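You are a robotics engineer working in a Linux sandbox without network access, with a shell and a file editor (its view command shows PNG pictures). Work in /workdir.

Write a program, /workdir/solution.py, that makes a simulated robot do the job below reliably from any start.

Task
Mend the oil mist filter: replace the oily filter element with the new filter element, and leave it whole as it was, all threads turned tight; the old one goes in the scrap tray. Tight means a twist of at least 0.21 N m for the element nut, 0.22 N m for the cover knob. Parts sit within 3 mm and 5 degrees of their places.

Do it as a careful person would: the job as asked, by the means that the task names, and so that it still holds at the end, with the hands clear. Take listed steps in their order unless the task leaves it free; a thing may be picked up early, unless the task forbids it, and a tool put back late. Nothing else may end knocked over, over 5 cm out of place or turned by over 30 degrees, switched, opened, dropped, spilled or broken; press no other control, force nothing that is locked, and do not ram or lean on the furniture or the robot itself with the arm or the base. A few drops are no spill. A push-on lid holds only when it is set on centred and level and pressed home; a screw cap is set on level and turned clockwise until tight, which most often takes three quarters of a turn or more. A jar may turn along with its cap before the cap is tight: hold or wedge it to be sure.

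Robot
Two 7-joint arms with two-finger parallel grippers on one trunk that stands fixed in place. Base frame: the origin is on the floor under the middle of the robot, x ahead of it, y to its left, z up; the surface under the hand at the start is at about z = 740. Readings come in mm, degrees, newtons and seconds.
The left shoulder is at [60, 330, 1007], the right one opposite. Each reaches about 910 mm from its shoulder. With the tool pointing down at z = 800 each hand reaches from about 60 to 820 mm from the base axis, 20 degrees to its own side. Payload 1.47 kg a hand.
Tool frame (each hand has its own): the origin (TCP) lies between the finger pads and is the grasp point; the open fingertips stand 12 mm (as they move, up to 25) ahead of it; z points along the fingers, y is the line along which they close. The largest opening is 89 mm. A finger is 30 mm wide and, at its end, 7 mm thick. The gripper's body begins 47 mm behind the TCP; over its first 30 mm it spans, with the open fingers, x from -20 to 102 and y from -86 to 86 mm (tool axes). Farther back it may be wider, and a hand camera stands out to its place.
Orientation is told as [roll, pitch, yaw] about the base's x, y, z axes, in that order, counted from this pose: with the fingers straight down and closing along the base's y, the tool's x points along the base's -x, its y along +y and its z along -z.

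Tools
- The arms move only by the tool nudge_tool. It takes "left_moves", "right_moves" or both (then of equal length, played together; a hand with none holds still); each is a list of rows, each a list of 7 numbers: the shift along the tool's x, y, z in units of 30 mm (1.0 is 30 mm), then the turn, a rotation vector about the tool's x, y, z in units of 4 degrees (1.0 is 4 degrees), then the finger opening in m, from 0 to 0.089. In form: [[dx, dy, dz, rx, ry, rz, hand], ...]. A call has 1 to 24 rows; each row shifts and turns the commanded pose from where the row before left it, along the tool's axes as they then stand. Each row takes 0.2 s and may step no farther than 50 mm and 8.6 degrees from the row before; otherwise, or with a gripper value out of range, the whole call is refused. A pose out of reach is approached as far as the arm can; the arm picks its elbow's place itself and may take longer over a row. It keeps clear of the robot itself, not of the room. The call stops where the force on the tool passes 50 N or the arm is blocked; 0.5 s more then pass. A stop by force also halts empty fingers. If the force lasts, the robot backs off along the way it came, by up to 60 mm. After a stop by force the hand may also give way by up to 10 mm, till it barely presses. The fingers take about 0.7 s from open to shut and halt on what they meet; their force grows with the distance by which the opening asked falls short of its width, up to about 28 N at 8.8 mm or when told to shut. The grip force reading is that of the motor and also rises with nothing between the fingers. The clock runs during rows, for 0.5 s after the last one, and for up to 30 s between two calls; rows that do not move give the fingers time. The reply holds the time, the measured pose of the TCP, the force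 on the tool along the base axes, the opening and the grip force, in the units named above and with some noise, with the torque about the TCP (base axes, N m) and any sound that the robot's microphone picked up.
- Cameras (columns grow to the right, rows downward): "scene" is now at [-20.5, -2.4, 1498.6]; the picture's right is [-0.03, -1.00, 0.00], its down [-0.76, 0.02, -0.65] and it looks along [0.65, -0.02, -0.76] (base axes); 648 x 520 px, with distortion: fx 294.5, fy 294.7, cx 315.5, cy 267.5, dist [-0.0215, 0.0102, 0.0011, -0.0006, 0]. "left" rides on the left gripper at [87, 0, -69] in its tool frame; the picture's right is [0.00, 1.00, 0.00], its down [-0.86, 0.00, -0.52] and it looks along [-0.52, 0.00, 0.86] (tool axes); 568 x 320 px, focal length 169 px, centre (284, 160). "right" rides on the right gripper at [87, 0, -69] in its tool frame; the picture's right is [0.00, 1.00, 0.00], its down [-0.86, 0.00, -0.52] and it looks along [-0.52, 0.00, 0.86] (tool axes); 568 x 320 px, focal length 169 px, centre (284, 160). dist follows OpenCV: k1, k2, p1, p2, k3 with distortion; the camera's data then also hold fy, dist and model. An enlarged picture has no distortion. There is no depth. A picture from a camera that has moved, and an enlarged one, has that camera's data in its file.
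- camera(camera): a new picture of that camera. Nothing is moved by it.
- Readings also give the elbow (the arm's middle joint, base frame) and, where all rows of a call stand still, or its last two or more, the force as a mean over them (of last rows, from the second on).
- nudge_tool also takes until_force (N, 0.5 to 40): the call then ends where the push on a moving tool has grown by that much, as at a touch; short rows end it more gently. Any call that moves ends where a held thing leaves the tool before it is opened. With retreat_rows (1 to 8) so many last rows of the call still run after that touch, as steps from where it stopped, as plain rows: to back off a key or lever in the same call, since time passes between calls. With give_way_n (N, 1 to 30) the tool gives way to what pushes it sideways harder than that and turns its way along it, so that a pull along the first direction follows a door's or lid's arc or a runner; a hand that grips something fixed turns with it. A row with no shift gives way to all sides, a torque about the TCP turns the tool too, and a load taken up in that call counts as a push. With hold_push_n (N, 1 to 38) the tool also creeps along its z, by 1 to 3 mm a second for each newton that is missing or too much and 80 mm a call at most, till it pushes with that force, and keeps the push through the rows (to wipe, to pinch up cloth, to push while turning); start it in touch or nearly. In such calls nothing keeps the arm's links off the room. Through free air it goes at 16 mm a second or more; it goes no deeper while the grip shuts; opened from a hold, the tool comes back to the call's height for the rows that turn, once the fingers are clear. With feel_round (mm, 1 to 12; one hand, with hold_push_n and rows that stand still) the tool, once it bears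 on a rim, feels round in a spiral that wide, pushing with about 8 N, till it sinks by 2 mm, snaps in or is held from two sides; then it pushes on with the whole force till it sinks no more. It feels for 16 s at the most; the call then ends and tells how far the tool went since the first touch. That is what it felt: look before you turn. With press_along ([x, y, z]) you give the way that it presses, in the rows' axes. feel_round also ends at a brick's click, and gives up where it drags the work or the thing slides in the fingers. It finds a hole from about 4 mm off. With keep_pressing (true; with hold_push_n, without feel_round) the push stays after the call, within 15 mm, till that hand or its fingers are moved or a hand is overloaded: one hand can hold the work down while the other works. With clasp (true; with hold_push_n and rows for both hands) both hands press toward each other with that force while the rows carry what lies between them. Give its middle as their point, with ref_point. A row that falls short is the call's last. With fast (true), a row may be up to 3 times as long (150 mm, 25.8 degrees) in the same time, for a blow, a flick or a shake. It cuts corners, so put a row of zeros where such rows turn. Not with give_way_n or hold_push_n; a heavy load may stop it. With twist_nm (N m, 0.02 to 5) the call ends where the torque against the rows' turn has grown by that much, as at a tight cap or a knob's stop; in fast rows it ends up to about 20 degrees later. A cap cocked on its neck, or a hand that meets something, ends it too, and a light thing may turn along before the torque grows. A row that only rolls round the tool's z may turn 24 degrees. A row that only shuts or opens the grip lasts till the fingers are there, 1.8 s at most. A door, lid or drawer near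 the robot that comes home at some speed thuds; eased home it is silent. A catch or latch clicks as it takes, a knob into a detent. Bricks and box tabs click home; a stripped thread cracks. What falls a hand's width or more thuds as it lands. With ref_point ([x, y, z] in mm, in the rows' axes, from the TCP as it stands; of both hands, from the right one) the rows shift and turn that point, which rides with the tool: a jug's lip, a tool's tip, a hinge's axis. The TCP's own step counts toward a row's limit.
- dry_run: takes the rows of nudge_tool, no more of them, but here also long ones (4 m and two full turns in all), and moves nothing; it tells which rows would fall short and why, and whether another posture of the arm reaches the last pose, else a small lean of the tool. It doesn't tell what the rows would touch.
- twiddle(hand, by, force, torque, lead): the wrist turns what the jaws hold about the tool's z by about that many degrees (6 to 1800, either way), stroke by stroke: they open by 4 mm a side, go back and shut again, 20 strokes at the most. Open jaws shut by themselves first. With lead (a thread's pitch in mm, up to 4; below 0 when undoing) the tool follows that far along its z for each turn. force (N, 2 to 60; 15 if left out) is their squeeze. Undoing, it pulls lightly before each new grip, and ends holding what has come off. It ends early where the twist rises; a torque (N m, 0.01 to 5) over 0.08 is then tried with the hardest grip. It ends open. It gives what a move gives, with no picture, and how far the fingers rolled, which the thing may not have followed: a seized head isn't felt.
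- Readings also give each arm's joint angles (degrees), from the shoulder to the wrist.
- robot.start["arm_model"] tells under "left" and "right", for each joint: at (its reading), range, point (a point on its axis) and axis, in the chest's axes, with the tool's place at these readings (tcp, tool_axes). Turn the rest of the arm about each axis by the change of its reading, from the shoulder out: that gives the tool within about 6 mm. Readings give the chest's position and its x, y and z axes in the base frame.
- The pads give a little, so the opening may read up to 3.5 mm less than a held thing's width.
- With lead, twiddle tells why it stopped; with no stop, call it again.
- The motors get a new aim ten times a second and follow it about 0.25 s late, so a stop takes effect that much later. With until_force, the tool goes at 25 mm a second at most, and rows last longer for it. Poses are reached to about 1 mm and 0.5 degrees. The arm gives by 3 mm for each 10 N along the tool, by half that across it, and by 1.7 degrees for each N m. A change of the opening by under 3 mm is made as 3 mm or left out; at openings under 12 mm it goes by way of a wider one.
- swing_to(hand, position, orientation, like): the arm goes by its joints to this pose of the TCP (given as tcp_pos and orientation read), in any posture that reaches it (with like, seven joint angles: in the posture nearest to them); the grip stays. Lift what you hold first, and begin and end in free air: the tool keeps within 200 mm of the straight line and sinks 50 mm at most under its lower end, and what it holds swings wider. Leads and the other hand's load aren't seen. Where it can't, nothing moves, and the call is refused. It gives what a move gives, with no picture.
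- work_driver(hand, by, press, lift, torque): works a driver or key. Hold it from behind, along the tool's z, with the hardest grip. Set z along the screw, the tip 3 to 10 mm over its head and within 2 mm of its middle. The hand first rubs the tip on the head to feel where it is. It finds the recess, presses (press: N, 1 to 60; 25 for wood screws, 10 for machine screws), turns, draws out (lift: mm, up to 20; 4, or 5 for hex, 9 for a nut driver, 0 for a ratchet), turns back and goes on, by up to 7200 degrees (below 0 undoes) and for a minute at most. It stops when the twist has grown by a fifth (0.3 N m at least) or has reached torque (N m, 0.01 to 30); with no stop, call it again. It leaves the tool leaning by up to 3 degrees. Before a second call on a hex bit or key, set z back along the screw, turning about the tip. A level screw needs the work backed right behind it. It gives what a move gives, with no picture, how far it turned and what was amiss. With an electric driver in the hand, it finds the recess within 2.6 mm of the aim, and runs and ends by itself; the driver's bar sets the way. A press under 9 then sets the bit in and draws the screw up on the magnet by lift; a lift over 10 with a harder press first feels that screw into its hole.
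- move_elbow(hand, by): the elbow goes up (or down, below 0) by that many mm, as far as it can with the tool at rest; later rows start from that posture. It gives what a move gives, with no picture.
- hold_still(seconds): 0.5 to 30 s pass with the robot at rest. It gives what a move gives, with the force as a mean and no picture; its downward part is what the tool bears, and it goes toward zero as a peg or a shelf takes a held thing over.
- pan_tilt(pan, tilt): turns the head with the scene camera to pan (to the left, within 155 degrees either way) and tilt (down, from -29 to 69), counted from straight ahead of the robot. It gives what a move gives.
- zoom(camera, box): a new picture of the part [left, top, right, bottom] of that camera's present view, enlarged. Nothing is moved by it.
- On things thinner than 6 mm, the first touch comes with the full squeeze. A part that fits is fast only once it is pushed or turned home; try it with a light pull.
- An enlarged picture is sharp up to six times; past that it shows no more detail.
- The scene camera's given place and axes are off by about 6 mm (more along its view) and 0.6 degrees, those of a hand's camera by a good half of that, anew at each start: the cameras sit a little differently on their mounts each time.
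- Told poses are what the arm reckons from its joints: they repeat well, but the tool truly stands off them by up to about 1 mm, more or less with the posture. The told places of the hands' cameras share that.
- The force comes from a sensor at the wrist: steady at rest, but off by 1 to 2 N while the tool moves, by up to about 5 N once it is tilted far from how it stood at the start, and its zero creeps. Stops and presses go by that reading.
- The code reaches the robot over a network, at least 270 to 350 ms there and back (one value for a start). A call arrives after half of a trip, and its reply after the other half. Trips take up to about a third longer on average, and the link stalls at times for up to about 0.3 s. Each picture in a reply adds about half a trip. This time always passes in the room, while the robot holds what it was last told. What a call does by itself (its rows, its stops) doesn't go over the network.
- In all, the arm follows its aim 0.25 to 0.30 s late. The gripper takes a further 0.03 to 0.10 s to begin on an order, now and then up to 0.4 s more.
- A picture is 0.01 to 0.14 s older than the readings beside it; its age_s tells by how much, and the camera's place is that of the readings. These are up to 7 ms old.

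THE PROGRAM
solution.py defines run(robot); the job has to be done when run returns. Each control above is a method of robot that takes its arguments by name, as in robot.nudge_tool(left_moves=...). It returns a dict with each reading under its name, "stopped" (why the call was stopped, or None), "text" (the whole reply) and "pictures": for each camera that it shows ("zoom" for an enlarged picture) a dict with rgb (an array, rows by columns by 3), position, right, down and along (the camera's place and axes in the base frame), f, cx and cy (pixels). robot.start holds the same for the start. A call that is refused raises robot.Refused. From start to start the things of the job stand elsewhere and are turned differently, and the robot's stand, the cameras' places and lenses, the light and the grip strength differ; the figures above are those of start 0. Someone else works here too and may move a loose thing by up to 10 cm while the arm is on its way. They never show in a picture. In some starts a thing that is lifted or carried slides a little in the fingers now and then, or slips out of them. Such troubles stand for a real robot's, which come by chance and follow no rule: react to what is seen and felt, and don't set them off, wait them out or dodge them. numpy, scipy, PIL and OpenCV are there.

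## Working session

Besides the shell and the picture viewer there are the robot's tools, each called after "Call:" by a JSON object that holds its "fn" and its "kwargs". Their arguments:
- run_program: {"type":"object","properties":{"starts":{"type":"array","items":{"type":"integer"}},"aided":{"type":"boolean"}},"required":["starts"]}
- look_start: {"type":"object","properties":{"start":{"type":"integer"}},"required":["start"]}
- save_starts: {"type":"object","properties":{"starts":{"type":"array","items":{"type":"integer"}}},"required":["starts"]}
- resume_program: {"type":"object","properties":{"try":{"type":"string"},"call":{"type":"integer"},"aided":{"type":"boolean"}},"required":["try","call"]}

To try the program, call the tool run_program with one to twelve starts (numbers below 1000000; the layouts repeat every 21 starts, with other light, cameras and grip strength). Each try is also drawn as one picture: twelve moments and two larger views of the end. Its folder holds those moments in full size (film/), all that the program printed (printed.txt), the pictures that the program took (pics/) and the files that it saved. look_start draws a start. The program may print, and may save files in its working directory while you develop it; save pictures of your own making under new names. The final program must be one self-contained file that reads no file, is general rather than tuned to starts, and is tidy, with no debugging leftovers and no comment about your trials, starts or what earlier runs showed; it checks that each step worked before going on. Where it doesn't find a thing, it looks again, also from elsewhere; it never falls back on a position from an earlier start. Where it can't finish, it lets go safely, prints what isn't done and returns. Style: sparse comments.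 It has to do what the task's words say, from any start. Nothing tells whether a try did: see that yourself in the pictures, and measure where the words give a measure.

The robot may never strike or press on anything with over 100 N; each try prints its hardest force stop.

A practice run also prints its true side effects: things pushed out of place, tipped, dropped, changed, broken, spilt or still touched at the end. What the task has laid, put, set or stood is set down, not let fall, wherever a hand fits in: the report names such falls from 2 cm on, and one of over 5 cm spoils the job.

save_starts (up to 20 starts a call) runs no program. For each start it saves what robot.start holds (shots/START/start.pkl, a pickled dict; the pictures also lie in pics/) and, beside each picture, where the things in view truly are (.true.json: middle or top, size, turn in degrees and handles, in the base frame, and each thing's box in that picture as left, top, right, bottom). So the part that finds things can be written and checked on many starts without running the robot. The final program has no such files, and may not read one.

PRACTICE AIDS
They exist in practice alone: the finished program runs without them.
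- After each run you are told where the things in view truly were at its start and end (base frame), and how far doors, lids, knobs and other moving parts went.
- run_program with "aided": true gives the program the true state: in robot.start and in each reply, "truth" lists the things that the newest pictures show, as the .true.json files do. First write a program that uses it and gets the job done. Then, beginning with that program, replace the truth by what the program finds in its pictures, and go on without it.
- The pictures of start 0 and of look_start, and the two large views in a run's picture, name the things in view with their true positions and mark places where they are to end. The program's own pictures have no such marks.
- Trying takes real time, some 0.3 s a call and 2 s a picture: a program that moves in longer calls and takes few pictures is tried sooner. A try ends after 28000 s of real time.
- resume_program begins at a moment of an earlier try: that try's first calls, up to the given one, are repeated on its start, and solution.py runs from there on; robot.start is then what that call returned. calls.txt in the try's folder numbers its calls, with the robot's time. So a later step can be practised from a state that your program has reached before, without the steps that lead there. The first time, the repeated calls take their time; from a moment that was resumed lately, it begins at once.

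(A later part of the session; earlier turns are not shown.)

View /workdir/pics/m0.png

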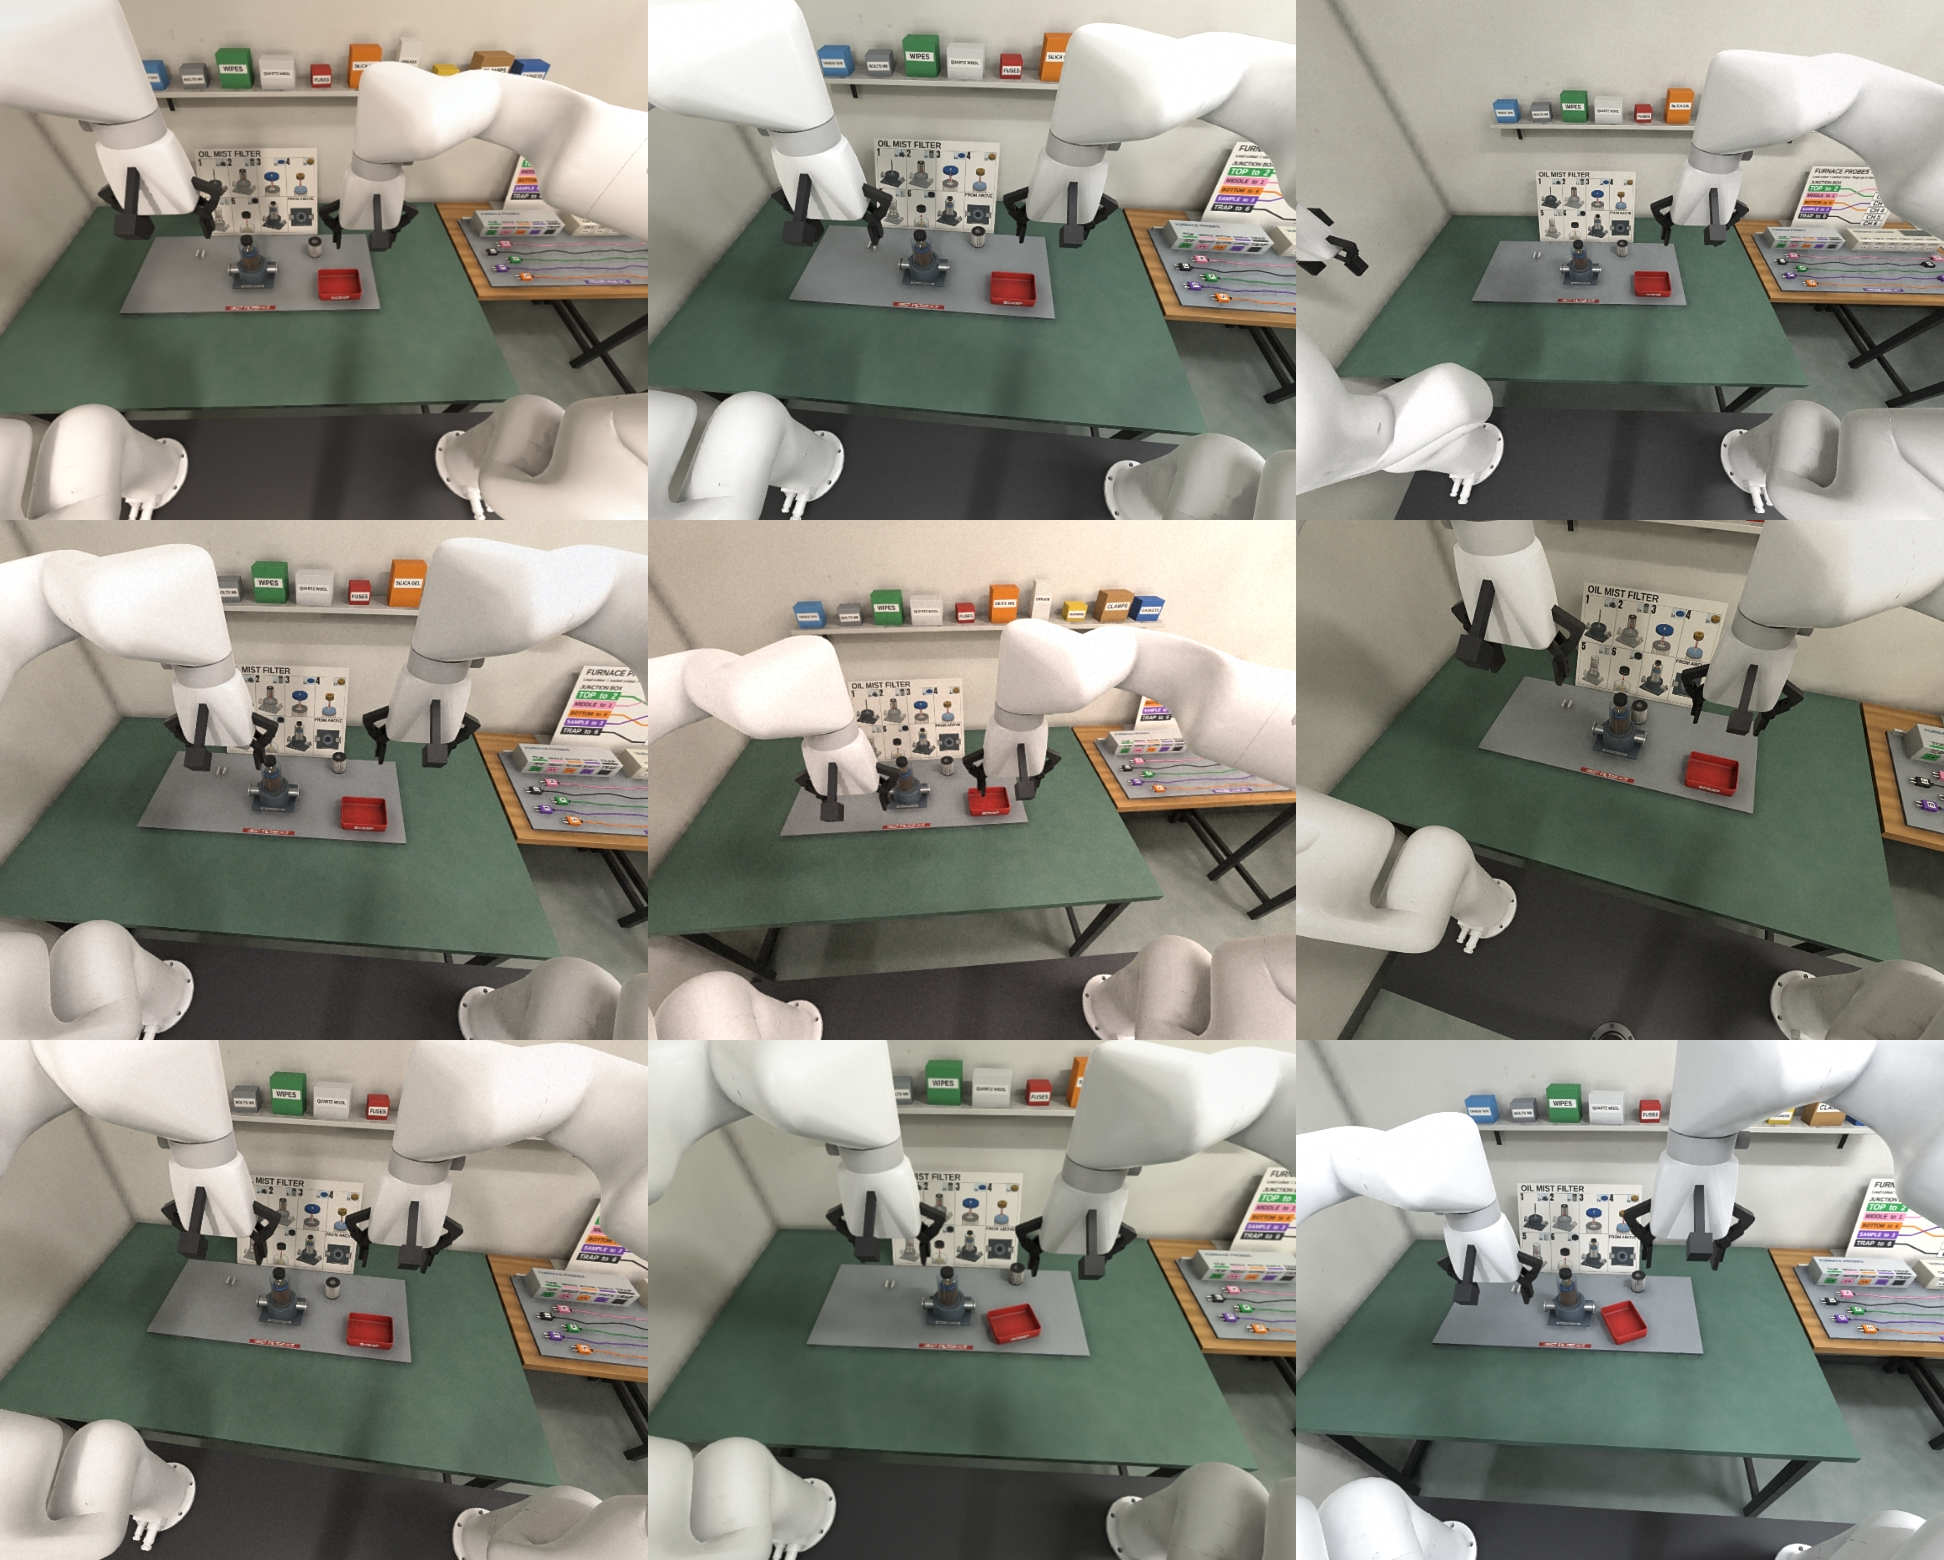

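```bash
cd /workdir; cat > solution.py <<'E'
import numpy as np
def run(robot):
    r=robot.zoom(camera='scene',box=[190,140,325,245]); print(r['text']); print({k:v for k,v in r['pictures']['zoom'].items() if k!='rgb'}, r['pictures']['zoom']['rgb'].shape)
    r=robot.zoom(camera='scene',box=[200,215,308,301])
    r=robot.zoom(camera='scene',box=[280,215,388,311])
    r=robot.zoom(camera='scene',box=[160,225,268,315])
    print(robot.start.get('truth'))
    print([a for a in dir(robot) if not a.startswith('_')])
E
```

```text
(no output)
```

Call:
{"fn": "run_program", "kwargs": {"starts": [0], "aided": true}}

```text
start 0: the program ran to its end; ended at 2 s after 4 calls; force stops 0; side effects: none; picture: runs/002_start0/film.png
truly, at the start (base frame, mm): new filter element middle [687.0, -18.0, 780.0], turned 30.0 degrees; pressure disc middle [590.0, 180.0, 866.0], turned -90.0 degrees; filter cover middle [590.0, 180.0, 850.0], turned -90.0 degrees; element nut middle [590.0, 180.0, 878.0], turned -90.0 degrees; cover knob middle [590.0, 180.0, 908.0], turned -90.0 degrees; oily filter element middle [590.0, 180.0, 832.0], turned -90.0 degrees; scrap top [535.0, -90.0, 754.0], turned -90.0 degrees; scrap tray middle [535.0, -90.0, 767.0], turned -90.0 degrees
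truly, at the end (base frame, mm): new filter element middle [687.0, -18.0, 780.0], turned 30.0 degrees; pressure disc middle [590.0, 180.0, 866.0], turned -90.0 degrees; filter cover middle [590.0, 180.0, 850.0], turned -90.0 degrees; element nut middle [590.0, 180.0, 878.0], turned -90.0 degrees; cover knob middle [590.0, 180.0, 908.0], turned -90.0 degrees; oily filter element middle [590.0, 180.0, 832.0], turned -90.0 degrees; scrap top [535.0, -90.0, 754.0], turned -90.0 degrees; scrap tray middle [535.0, -90.0, 767.0], turned -90.0 degrees
4.77 times; it has an f, cx and cy of its own
{'position': array([ -20.5,   -2.4, 1498.6]), 'right': array([-0.0301, -0.9995,  0.    ]), 'down': array([-0.7579,  0.0228, -0.6519]), 'along': array([ 0.6516, -0.0196, -0.7583]), 'f': 1404.7, 'cx': 602.4, 'cy': 619.6, 'age_s': 0.036} (520, 648, 3)
[{'name': 'new filter element', 'centre': [687.0, -18.0, 780.0], 'size': [46.0, 46.0, 60.0], 'yaw': 30.0, 'tilt': 0, 'foot_top_z': [750.0, 810.0]}, {'name': 'pressure disc', 'centre': [590.0, 180.0, 866.0], 'size': [44.0, 44.0, 8.0], 'yaw': -90.0, 'tilt': 0, 'foot_top_z': [862.0, 870.0]}, {'name': 'filter cover', 'centre': [590.0, 180.0, 850.0], 'size': [68.0, 68.0, 96.0], 'yaw': -90.0, 'tilt': 0, 'foot_top_z': [802.0, 898.0]}, {'name': 'element nut', 'centre': [590.0, 180.0, 878.0], 'size': [28.0, 28.0, 16.0], 'yaw': -90.0, 'tilt': 0, 'foot_top_z': [870.0, 886.0]}, {'name': 'cover knob', 'centre': [590.0, 180.0, 908.0], 'size': [36.0, 36.0, 21.0], 'yaw': -90.0, 'tilt': 0, 'foot_top_z': [898.0, 919.0]}, {'name': 'oily filter element', 'centre': [590.0, 180.0, 832.0], 'size': [46.0, 46.0, 60.0], 'yaw': -90.0, 'tilt': 0, 'foot_top_z': [802.0, 862.0]}, {'name': 'scrap', 'top': [535.0, -90.0, 754.0], 'size': [124.0, 94.0], 'yaw': -90.0}, {'name':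 'scrap tray', 'centre': [535.0, -90.0, 767.0], 'size': [130.0, 100.0, 35.0], 'yaw': -90.0, 'tilt': 0, 'foot_top_z': [750.0, 785.0]}]
['Refused', 'start']
```

```bash
cd /workdir; ls -R runs; cat runs/002_start0/calls.txt; head -c 600 runs/002_start0/printed.txt
```

```text
runs:
002_start0

runs/002_start0:
calls.txt
film
film.png
pics
printed.txt
solution.py

runs/002_start0/film:
00_0s.png
01_0s.png
02_0s.png
03_0s.png
04_0s.png
05_0s.png
06_2s.png
07_2s.png
08_2s.png
09_2s.png
10_2s.png
11_2s.png

runs/002_start0/pics:
000_left.json
000_left.png
000_right.json
000_right.png
000_scene.json
000_scene.png
001_zoom.json
001_zoom.png
002_zoom.json
002_zoom.png
003_zoom.json
003_zoom.png
004_zoom.json
004_zoom.png
1 0.2 s zoom
2 0.7 s zoom
3 1.2 s zoom
4 1.6 s zoom
4.77 times; it has an f, cx and cy of its own
{'position': array([ -20.5,   -2.4, 1498.6]), 'right': array([-0.0301, -0.9995,  0.    ]), 'down': array([-0.7579,  0.0228, -0.6519]), 'along': array([ 0.6516, -0.0196, -0.7583]), 'f': 1404.7, 'cx': 602.4, 'cy': 619.6, 'age_s': 0.036} (520, 648, 3)
[{'name': 'new filter element', 'centre': [687.0, -18.0, 780.0], 'size': [46.0, 46.0, 60.0], 'yaw': 30.0, 'tilt': 0, 'foot_top_z': [750.0, 810.0]}, {'name': 'pressure disc', 'centre': [590.0, 180.0, 866.0], 'size': [44.0, 44.0, 8.0], 'yaw': -90.0, 'tilt': 0, 'foot_top_z': [862.0, 870.0]}, {'name': 'filte
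```

```bash
cd /workdir; cat > mont.py <<'E'
import sys,cv2,numpy as np
def mont(files,out,cols=2,scale=1.0,label=True):
    ims=[cv2.imread(f) if isinstance(f,str) else f for f in files]
    ims=[cv2.resize(i,None,fx=scale,fy=scale,interpolation=cv2.INTER_CUBIC if scale>1 else cv2.INTER_AREA) for i in ims]
    h=max(i.shape[0] for i in ims); w=max(i.shape[1] for i in ims)
    rows=(len(ims)+cols-1)//cols
    M=np.zeros((rows*h,cols*w,3),np.uint8)
    for k,i in enumerate(ims):
        i=i.copy()
        if label and isinstance(files[k],str): cv2.putText(i,files[k].split('/')[-1],(3,12),0,0.4,(0,255,255),1)
        M[k//cols*h:k//cols*h+i.shape[0],k%cols*w:k%cols*w+i.shape[1]]=i
    cv2.imwrite(out,M)
if __name__=='__main__':
    mont(sys.argv[4:],sys.argv[1],int(sys.argv[2]),float(sys.argv[3]))
E
python3 mont.py pics/a.png 2 1.3 runs/002_start0/pics/00[1-4]_zoom.png
```

```text
(no output)
```

View /workdir/pics/a.png

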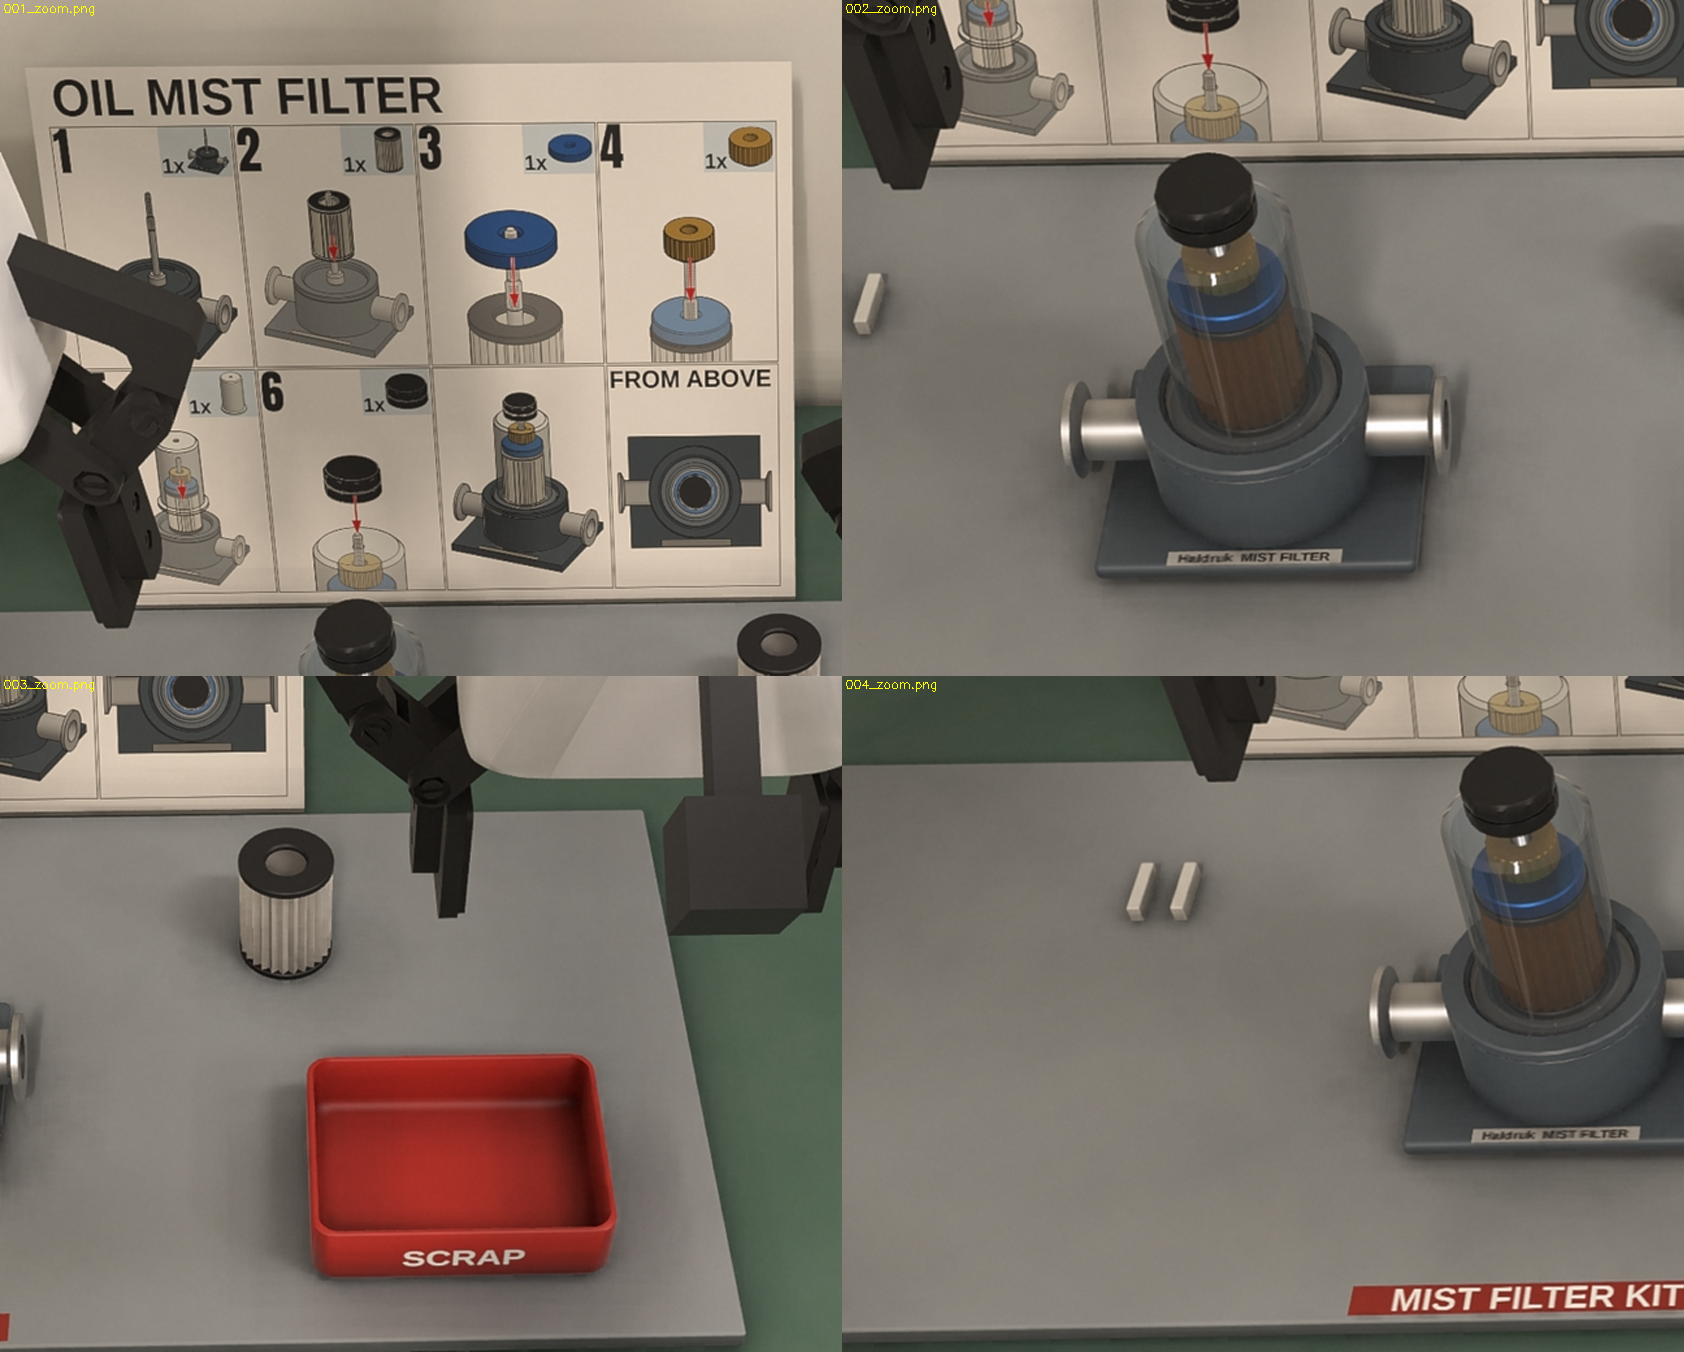

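```bash
cd /workdir; mkdir -p dev; cat > dev/kin.py <<'E'
import numpy as np,pickle
from scipy.spatial.transform import Rotation as Rot
from scipy.optimize import least_squares
s=pickle.load(open('/workdir/shots/0/start.pkl','rb'))
def fk(hand,q):
    m=s['arm_model'][hand]
    R=np.eye(3);t=np.zeros(3);pts=[]
    for p,a,d in zip(m['point'],m['axis'],np.radians(np.array(q)-m['at'])):
        p=np.array(p);a=np.array(a);a=a/np.linalg.norm(a)
        pts.append(R@p+t)
        Ri=Rot.from_rotvec(a*d).as_matrix()
        t=t+R@(p-Ri@p);R=R@Ri
    c=np.array(s['chest position'])
    return R@np.array(m['tcp'])+t+c,R@np.array(m['tool_axes']).T,np.array(pts)+c
R0=np.diag([-1.,1,-1])
def ori(az,tilt,spin):
    return Rot.from_euler('z',az,degrees=True).as_matrix()@Rot.from_euler('y',-tilt,degrees=True).as_matrix()@Rot.from_euler('z',spin,degrees=True).as_matrix()@R0
def ik(hand,p,R,q0=None):
    m=s['arm_model'][hand];q0=np.array(m['at'] if q0 is None else q0);rg=np.array(m['range'])
    def f(q):
        a,b,_=fk(hand,q)
        return np.r_[a-p,300*Rot.from_matrix(b@R.T).as_rotvec(),0.002*(q-q0)]
    r=least_squares(f,q0,bounds=(rg[:,0],rg[:,1]))
    return r.x,np.linalg.norm(r.fun[:6])
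if __name__=='__main__':
    np.set_printoptions(precision=0,suppress=True)
    for p,t in [((590,180,923),0),((690,80,923),0),((690,80,950),0),((690,80,980),0),((690,80,1000),0),((690,80,1000),20),((690,80,1000),30),((845,8,800),30),((845,8,800),40),((845,8,800),45),((817,-60,800),40),((817,-60,800),45),((817,-60,800),55),((729,-124,800),30),((635,-190,800),20),((635,-190,800),30),((635,-190,900),30)]:
        az=np.degrees(np.arctan2(p[1]-330,p[0]-60))
        q,e=ik('left',np.array(p),ori(az,t,180),[40,0,0,100,0,90,0])
        print(p,t,round(az),q,round(e,1))
E
python3 dev/kin.py
```

```text
(590, 180, 923) 0 -16 [ 25.  18. -11. 102.   4.  61.  -3.] 0.0
(690, 80, 923) 0 -22 [24. 47. -4. 55.  3. 78. -1.] 0.0
(690, 80, 950) 0 -22 [24. 48. -4. 50.  3. 82. -1.] 0.0
(690, 80, 980) 0 -22 [23. 50. -3. 41.  3. 89. -1.] 0.0
(690, 80, 1000) 0 -22 [22. 55. -2. 29.  2. 96. -0.] 0.0
(690, 80, 1000) 20 -22 [27. 26. -7. 84.  4. 50. -2.] 0.0
(690, 80, 1000) 30 -22 [28. 20. -7. 98.  4. 33. -3.] 0.0
(845, 8, 800) 30 -22 [22. 83. -0. 23.  0. 43. -0.] 9.7
(845, 8, 800) 40 -22 [23. 73. -2. 47.  3. 20. -1.] 0.0
(845, 8, 800) 45 -22 [23. 71. -1. 53.  3. 10. -2.] 0.0
(817, -60, 800) 40 -27 [28. 75. -1. 44.  2. 22. -1.] 0.0
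(817, -60, 800) 45 -27 [28. 72. -1. 51.  2. 11. -1.] 0.0
(817, -60, 800) 55 -27 [27. 73. -0. 58.  1. -6. -1.] 0.0
(729, -124, 800) 30 -34 [35. 64. -1. 57.  1. 29. -1.] 0.0
(635, -190, 800) 20 -42 [42. 61.  0. 58. -0. 41.  0.] 0.0
(635, -190, 800) 30 -42 [42. 55.  0. 74. -1. 21.  0.] 0.0
(635, -190, 900) 30 -42 [42. 46.  0. 72. -1. 31.  0.] 0.0
```

```bash
cd /workdir; cat > dev/base.py <<'E'
import numpy as np, cv2, pickle
from scipy.spatial.transform import Rotation as Rot
np.set_printoptions(precision=2,suppress=True,linewidth=200)
R0=np.diag([-1.,1,-1])
def ori(az,tilt=0,spin=180):
    return Rot.from_euler('zyz',[spin,-tilt,az],degrees=True).as_matrix()@R0
class Arm:
    def __init__(s,robot,hand='left'):
        s.r=robot;s.h=hand;s.take(robot.start);s.grip=0.089
    def take(s,r,show=False):
        s.last=r;h=s.h
        s.p=np.array(r[h+'_tcp_pos']);s.R=Rot.from_euler('xyz',r[h+'_orientation'],degrees=True).as_matrix()@R0
        s.f=np.array(r[h+'_wrist_force']);s.open=r[h+'_opening']
        if show: print(show,'t',r['clock'],'p',s.p,'o',r[h+'_orientation'],'f',s.f,'tq',r[h+'_torque'],'op',s.open,r[h+'_grasp_force'],'q',r[h+'_joint angles'],'stop',r['stopped'],list(r.get('pictures',{})))
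        return r
    def rows(s,p,R,step=45,turn=8,grip=None):
        g=s.grip if grip is None else grip
        rv=Rot.from_matrix(s.R.T@R).as_rotvec()
        n=int(max(1,np.ceil(np.linalg.norm(p-s.p)/step),np.ceil(np.degrees(np.linalg.norm(rv))/turn)))
        out=[];Rc=s.R
        for i in range(n):
            out.append([*(Rc.T@(p-s.p)/n/30),*(np.degrees(rv)/n/4),g]);Rc=Rc@Rot.from_rotvec(rv/n).as_matrix()
        return [[float(v) for v in r] for r in out]
    def go(s,p,R=None,step=45,turn=8,show='go',still=0,**k):
        R=s.R if R is None else R
        rows=s.rows(np.array(p,float),R,step,turn)+[[0,0,0,0,0,0,s.grip]]*still
        for i in range(0,len(rows),24):
            r=s.take(s.r.nudge_tool(**{s.h+'_moves':rows[i:i+24]},**k),show)
            if r['stopped']:break
        return r
    def fingers(s,mm,n=1,show='grip'):
        s.grip=mm/1000
        return s.take(s.r.nudge_tool(**{s.h+'_moves':[[0,0,0,0,0,0,s.grip]]*n}),show)
def tr(r,*names):
    for o in r.get('truth',[]):
        if any(n in o['name'] for n in names): print('   T',o['name'],o.get('centre'),o.get('yaw'),o.get('tilt'),{k:v for k,v in o.items() if k not in('name','centre','yaw','tilt','size','foot_top_z')})
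E
cat > dev/e1.py <<'E'
def run(robot):
    a=Arm(robot);H=np.array([590,180.])
    az=-16
    r=a.take(robot.swing_to(hand='left',position=[560,180,1030],orientation=[0,0,az+180],like=[20,0,0,90,0,80,0]),'swing');print(r['text'])
    r=a.go([*H,1000],ori(az));print(r['text']);tr(r,'knob')
    r=robot.camera(camera='left');print(r['text'])
    r=a.go([*H,1000],ori(az))
    r=a.go([*H,960],ori(az))
    robot.zoom(camera='left',box=[284-95,160-53-30,284+95,160+53-30])
    r=a.go([*H,924],ori(az))
    robot.zoom(camera='left',box=[284-95,160-53,284+95,160+53])
    a.fingers(30);a.fingers(30,3)
    robot.zoom(camera='left',box=[284-95,160-53,284+95,160+53])
    robot.zoom(camera='scene',box=[200,190,308,280])
    r=a.take(robot.twiddle(hand='left',by=-1800,force=30,lead=-1.0),'tw');print(r['text']);tr(r,'knob')
    r=robot.camera(camera='left');tr(r,'knob')
    robot.zoom(camera='scene',box=[200,190,308,280])
E
cat dev/base.py dev/e1.py > solution.py
```

```text
(no output)
```

Call:
{"fn": "run_program", "kwargs": {"starts": [0], "aided": true}}

```text
start 0: the program ran to its end; ended at 84 s after 15 calls; force stops 0; side effects: none; picture: runs/003_start0/film.png
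truly, at the start (base frame, mm): new filter element middle [687.0, -18.0, 780.0], turned 30.0 degrees; pressure disc middle [590.0, 180.0, 866.0], turned -90.0 degrees; filter cover middle [590.0, 180.0, 850.0], turned -90.0 degrees; element nut middle [590.0, 180.0, 878.0], turned -90.0 degrees; cover knob middle [590.0, 180.0, 908.0], turned -90.0 degrees; oily filter element middle [590.0, 180.0, 832.0], turned -90.0 degrees; scrap top [535.0, -90.0, 754.0], turned -90.0 degrees; scrap tray middle [535.0, -90.0, 767.0], turned -90.0 degrees
truly, at the end (base frame, mm): new filter element middle [687.0, -18.0, 780.0], turned 30.0 degrees; pressure disc middle [590.0, 180.0, 866.0], turned -90.0 degrees; filter cover middle [590.0, 180.0, 850.0], turned -90.0 degrees; element nut middle [590.0, 180.0, 878.0], turned -90.0 degrees; cover knob middle [590.0, 180.0, 911.0], turned 69.0 degrees; oily filter element middle [590.0, 180.0, 832.0], turned -90.0 degrees; scrap top [535.0, -90.0, 754.0], turned -90.0 degrees; mist filter housing middle [590.0, 180.0, 828.0], turned -90.0 degrees; mist filter kit board middle [620.0, 180.0, 749.0], turned -90.0 degrees; mist filter leaflet middle [890.0, 180.0, 873.0], turned -90.0 degrees; scrap tray middle [535.0, -90.0, 767.0], turned -90.0 degrees
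2.2, 92.8, 0.7, 72.5, -0.9]
left_elbow: [180.0, 294.3, 1276.8]
right_tcp_pos: [377.3, -103.6, 1110.5]
right_orientation: [-0.1, 0.0, 0.1]
right_wrist_force: [0.1, -0.1, -0.2]
right_torque: [0.02, 0.0, 0.0]
right_opening: 88.8
right_grasp_force: 0.1
right_joint angles: [49.4, -16.9, -11.4, 110.3, -3.4, 86.4, -141.4]
right_elbow: [44.9, -364.0, 1302.1]
left joints allow a turn about the tool's z of: [180.0, -180.0]
chest position: [0.2, 0.0, 1006.9]
chest axes: [[1.0, 0.0, 0.0], [0.0, 1.0, 0.0], [0.0, 0.0, 1.0]]
head pan, tilt: [-1.7, 49.3]
   T cover knob [590.0, 180.0, 908.0] -90.0 0 {}
taken
go t 7.7 p [589.5 180.2 998.7] o [-0.4, -0.1, 163.7] f [ 0.  -0.3 -0.1] tq [0.05, 0.0, 0.0] op 88.8 0.0 q [17.8, 14.6, -2.2, 93.3, 0.2, 72.1, -0.7] stop None []
go t 8.9 p [589.7 179.8 959.3] o [0.1, 0.0, 164.2] f [-0.1  0.2 -0.3] tq [-0.03, -0.02, 0.01] op 88.8 0.1 q [17.6, 15.8, -2.0, 98.2, 0.7, 66.0, -0.5] stop None []
go t 10.6 p [590.2 179.6 924.3] o [0.1, 0.0, 164.2] f [-0.1  0.   0.1] tq [0.01, -0.03, 0.01] op 88.8 0.1 q [17.5, 17.6, -1.9, 101.6, 0.8, 60.8, -0.5] stop None []
grip t 13.0 p [590.6 179.7 925.2] o [0.1, 0.1, 164.2] f [-0.2 -0.1  0.2] tq [0.06, -0.05, -0.03] op 35.6 16.3 q [17.5, 17.5, -1.9, 101.6, 0.7, 60.8, -0.5] stop None []
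grip t 14.5 p [590.6 179.7 925.2] o [0.1, 0.1, 164.2] f [0.  0.  0.2] tq [0.02, -0.01, 0.0] op 35.6 15.7 q [17.5, 17.5, -1.9, 101.6, 0.8, 60.8, -0.5] stop None []
tw t 82.4 p [589.7 180.  928.4] o [0.7, 0.1, -35.7] f [ 0.1 -0.1 -0.1] tq [0.03, 0.02, 0.01] op 53.7 0.1 q [28.8, 17.5, -14.3, 101.7, 4.1, 61.2, 157.4] stop None []
clock: 82.4
left_tcp_pos: [589.7, 180.0, 928.4]
left_orientation: [0.7, 0.1, -35.7]
left_wrist_force: [0.1, -0.1, -0.1]
left_mean force: [0.13, -0.06, -0.11]
left_torque: [0.03, 0.02, 0.01]
left_opening: 53.7
left_grasp_force: 0.1
left_joint angles: [28.8, 17.5, -14.3, 101.7, 4.1, 61.2, 157.4]
left_elbow: [186.0, 276.0, 1270.9]
right_tcp_pos: [377.3, -103.6, 1110.5]
right_orientation: [-0.1, 0.0, 0.1]
right_wrist_force: [0.2, -0.1, 0.0]
right_mean force: [0.19, 0.02, -0.06]
right_torque: [0.01, 0.03, 0.0]
right_opening: 88.8
right_grasp_force: 0.1
right_joint angles: [49.4, -16.9, -11.4, 110.3, -3.3, 86.3, -141.4]
right_elbow: [44.9, -364.0, 1302.1]
chest position: [0.2, 0.0, 1006.9]
chest axes: [[1.0, 0.0, 0.0], [0.0, 1.0, 0.0], [0.0, 0.0, 1.0]]
head pan, tilt: [-1.7, 49.3]
fingers rolled: -880.0
strokes: 6
   T cover knob [590.0, 180.0, 911.0] 69.0 0 {}
   T cover knob [590.0, 180.0, 911.0] 69.0 0 {}
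```

```bash
cd /workdir; head -8 runs/003_start0/printed.txt; cat runs/003_start0/calls.txt; ls runs/003_start0/pics/*.png; python3 mont.py pics/a.png 3 1.1 $(ls runs/003_start0/pics/*.png | grep -v 000_)
```

```text
swing t 3.6 p [ 559.9  179.8 1029.9] o [0.1, 0.0, 164.3] f [-0.1 -0.1  0. ] tq [0.01, -0.03, 0.0] op 88.8 0.1 q [18.4, 8.5, -1.9, 96.3, 0.4, 75.2, 0.7] stop None []
clock: 3.6
left_tcp_pos: [559.9, 179.8, 1029.9]
left_orientation: [0.1, 0.0, 164.3]
left_wrist_force: [-0.1, -0.1, 0.0]
left_torque: [0.01, -0.03, 0.0]
left_opening: 88.8
left_grasp_force: 0.1
1 3.6 s swing_to
2 5.4 s nudge_tool
3 5.8 s camera
4 7.7 s nudge_tool
5 8.9 s nudge_tool
6 9.2 s zoom
7 10.6 s nudge_tool
8 10.9 s zoom
9 13.0 s nudge_tool
10 14.5 s nudge_tool
11 14.8 s zoom
12 15.2 s zoom
13 82.4 s twiddle
14 82.7 s camera
15 83.2 s zoom
runs/003_start0/pics/000_left.png
runs/003_start0/pics/000_right.png
runs/003_start0/pics/000_scene.png
runs/003_start0/pics/004_left.png
runs/003_start0/pics/007_zoom.png
runs/003_start0/pics/010_zoom.png
runs/003_start0/pics/013_zoom.png
runs/003_start0/pics/014_zoom.png
runs/003_start0/pics/017_left.png
runs/003_start0/pics/018_zoom.png
```

View /workdir/pics/a.png

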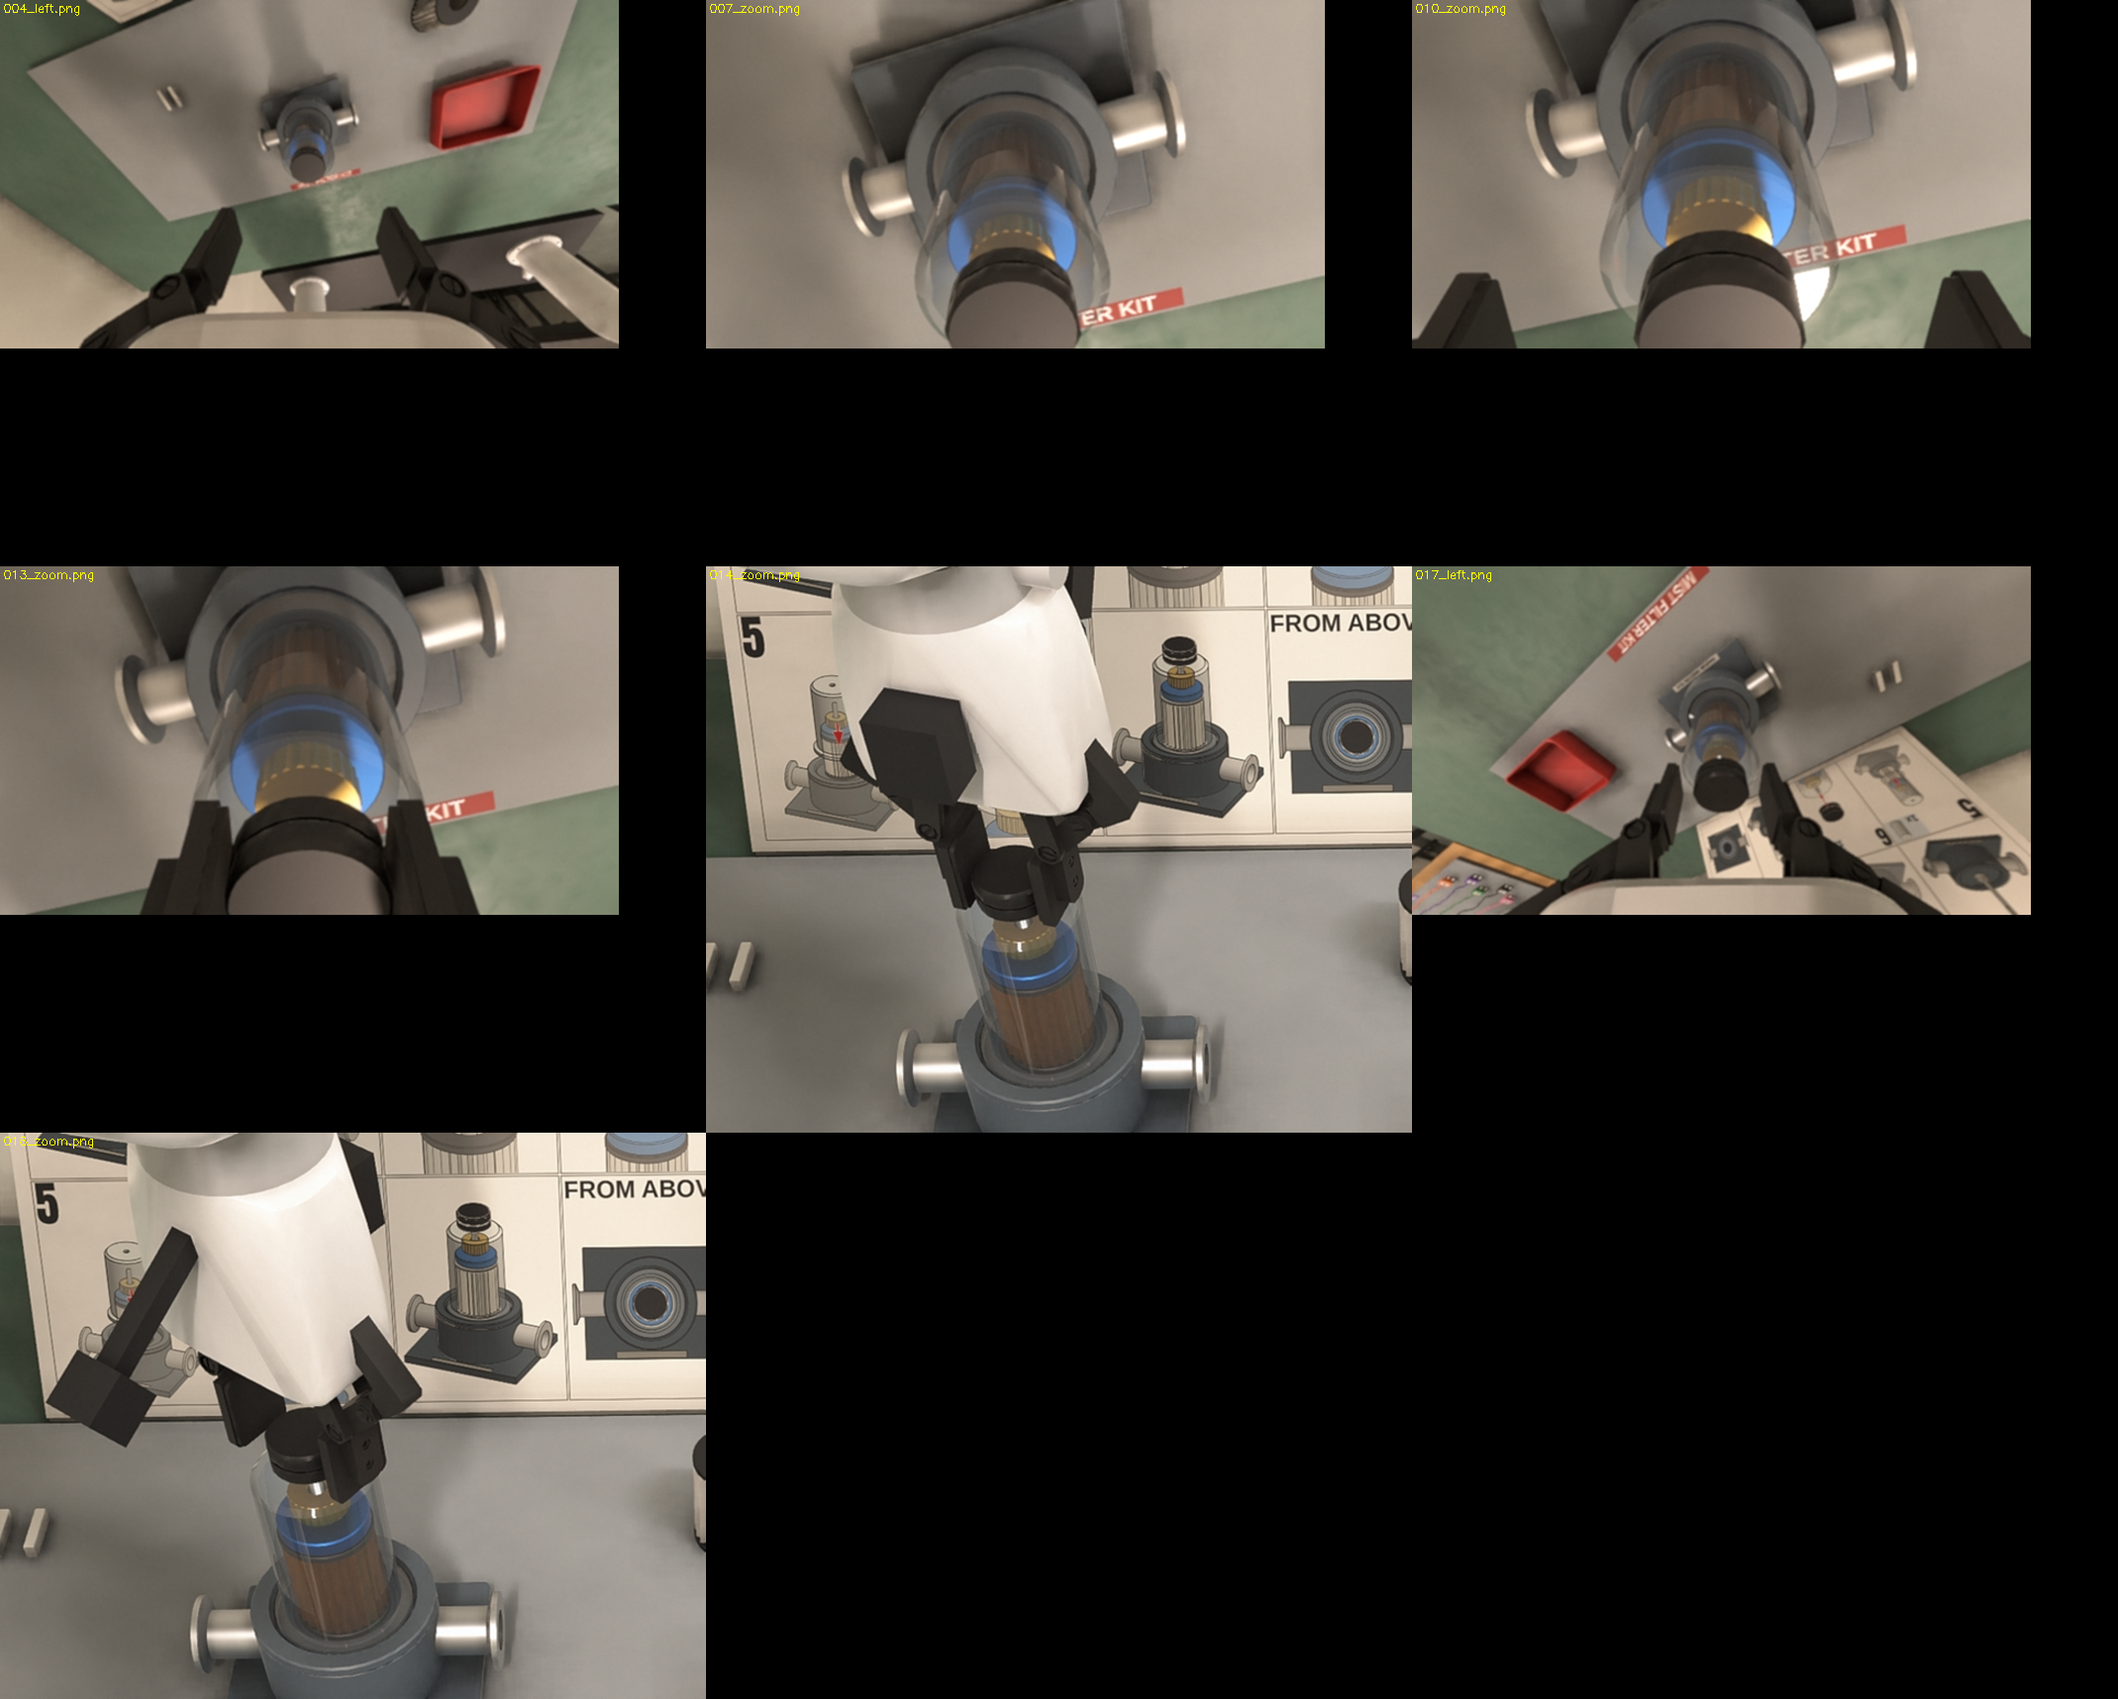

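```bash
cd /workdir; cat > dev/e2.py <<'E'
def extra(r):
    print('   |',[l for l in r['text'].split('\n') if not l.startswith(('left_','right_','chest','head','clock'))])
def run(robot):
    a=Arm(robot);H=np.array([590,180.])
    az=-16
    for i in range(4):
        r=a.take(robot.twiddle(hand='left',by=-1800,force=30,lead=-1.25),'tw');extra(r)
        tr(robot.camera(camera='left'),'knob')
        if a.open<40:break
    a.grip=0.02
    r=a.go(a.p+[0,0,30]);tr(robot.camera(camera='left'),'knob')
    robot.zoom(camera='scene',box=[200,190,308,280])
    def raw(rows,show):
        a.take(robot.nudge_tool(left_moves=[[*r,0.02] for r in rows]),show)
    for i in range(3): raw([[0]*6],'zero')
    for i in range(5): raw([[0.01,0,0,0,0,0]],'x.3')
    for i in range(5): raw([[-0.01,0,0,0,0,0]],'x-.3')
    for i in range(2):
        raw([[1,0,0,0,0,0]],'x30');raw([[0]*6],'zero');raw([[-1,0,0,0,0,0]],'x-30');raw([[0]*6],'zero')
    for i in range(2):
        raw([[0,0,-1,0,0,0]],'up');raw([[0]*6],'zero');raw([[0,0,1,0,0,0]],'dn');raw([[0]*6],'zero')
E
cat dev/base.py dev/e2.py > solution.py
```

```text
(no output)
```

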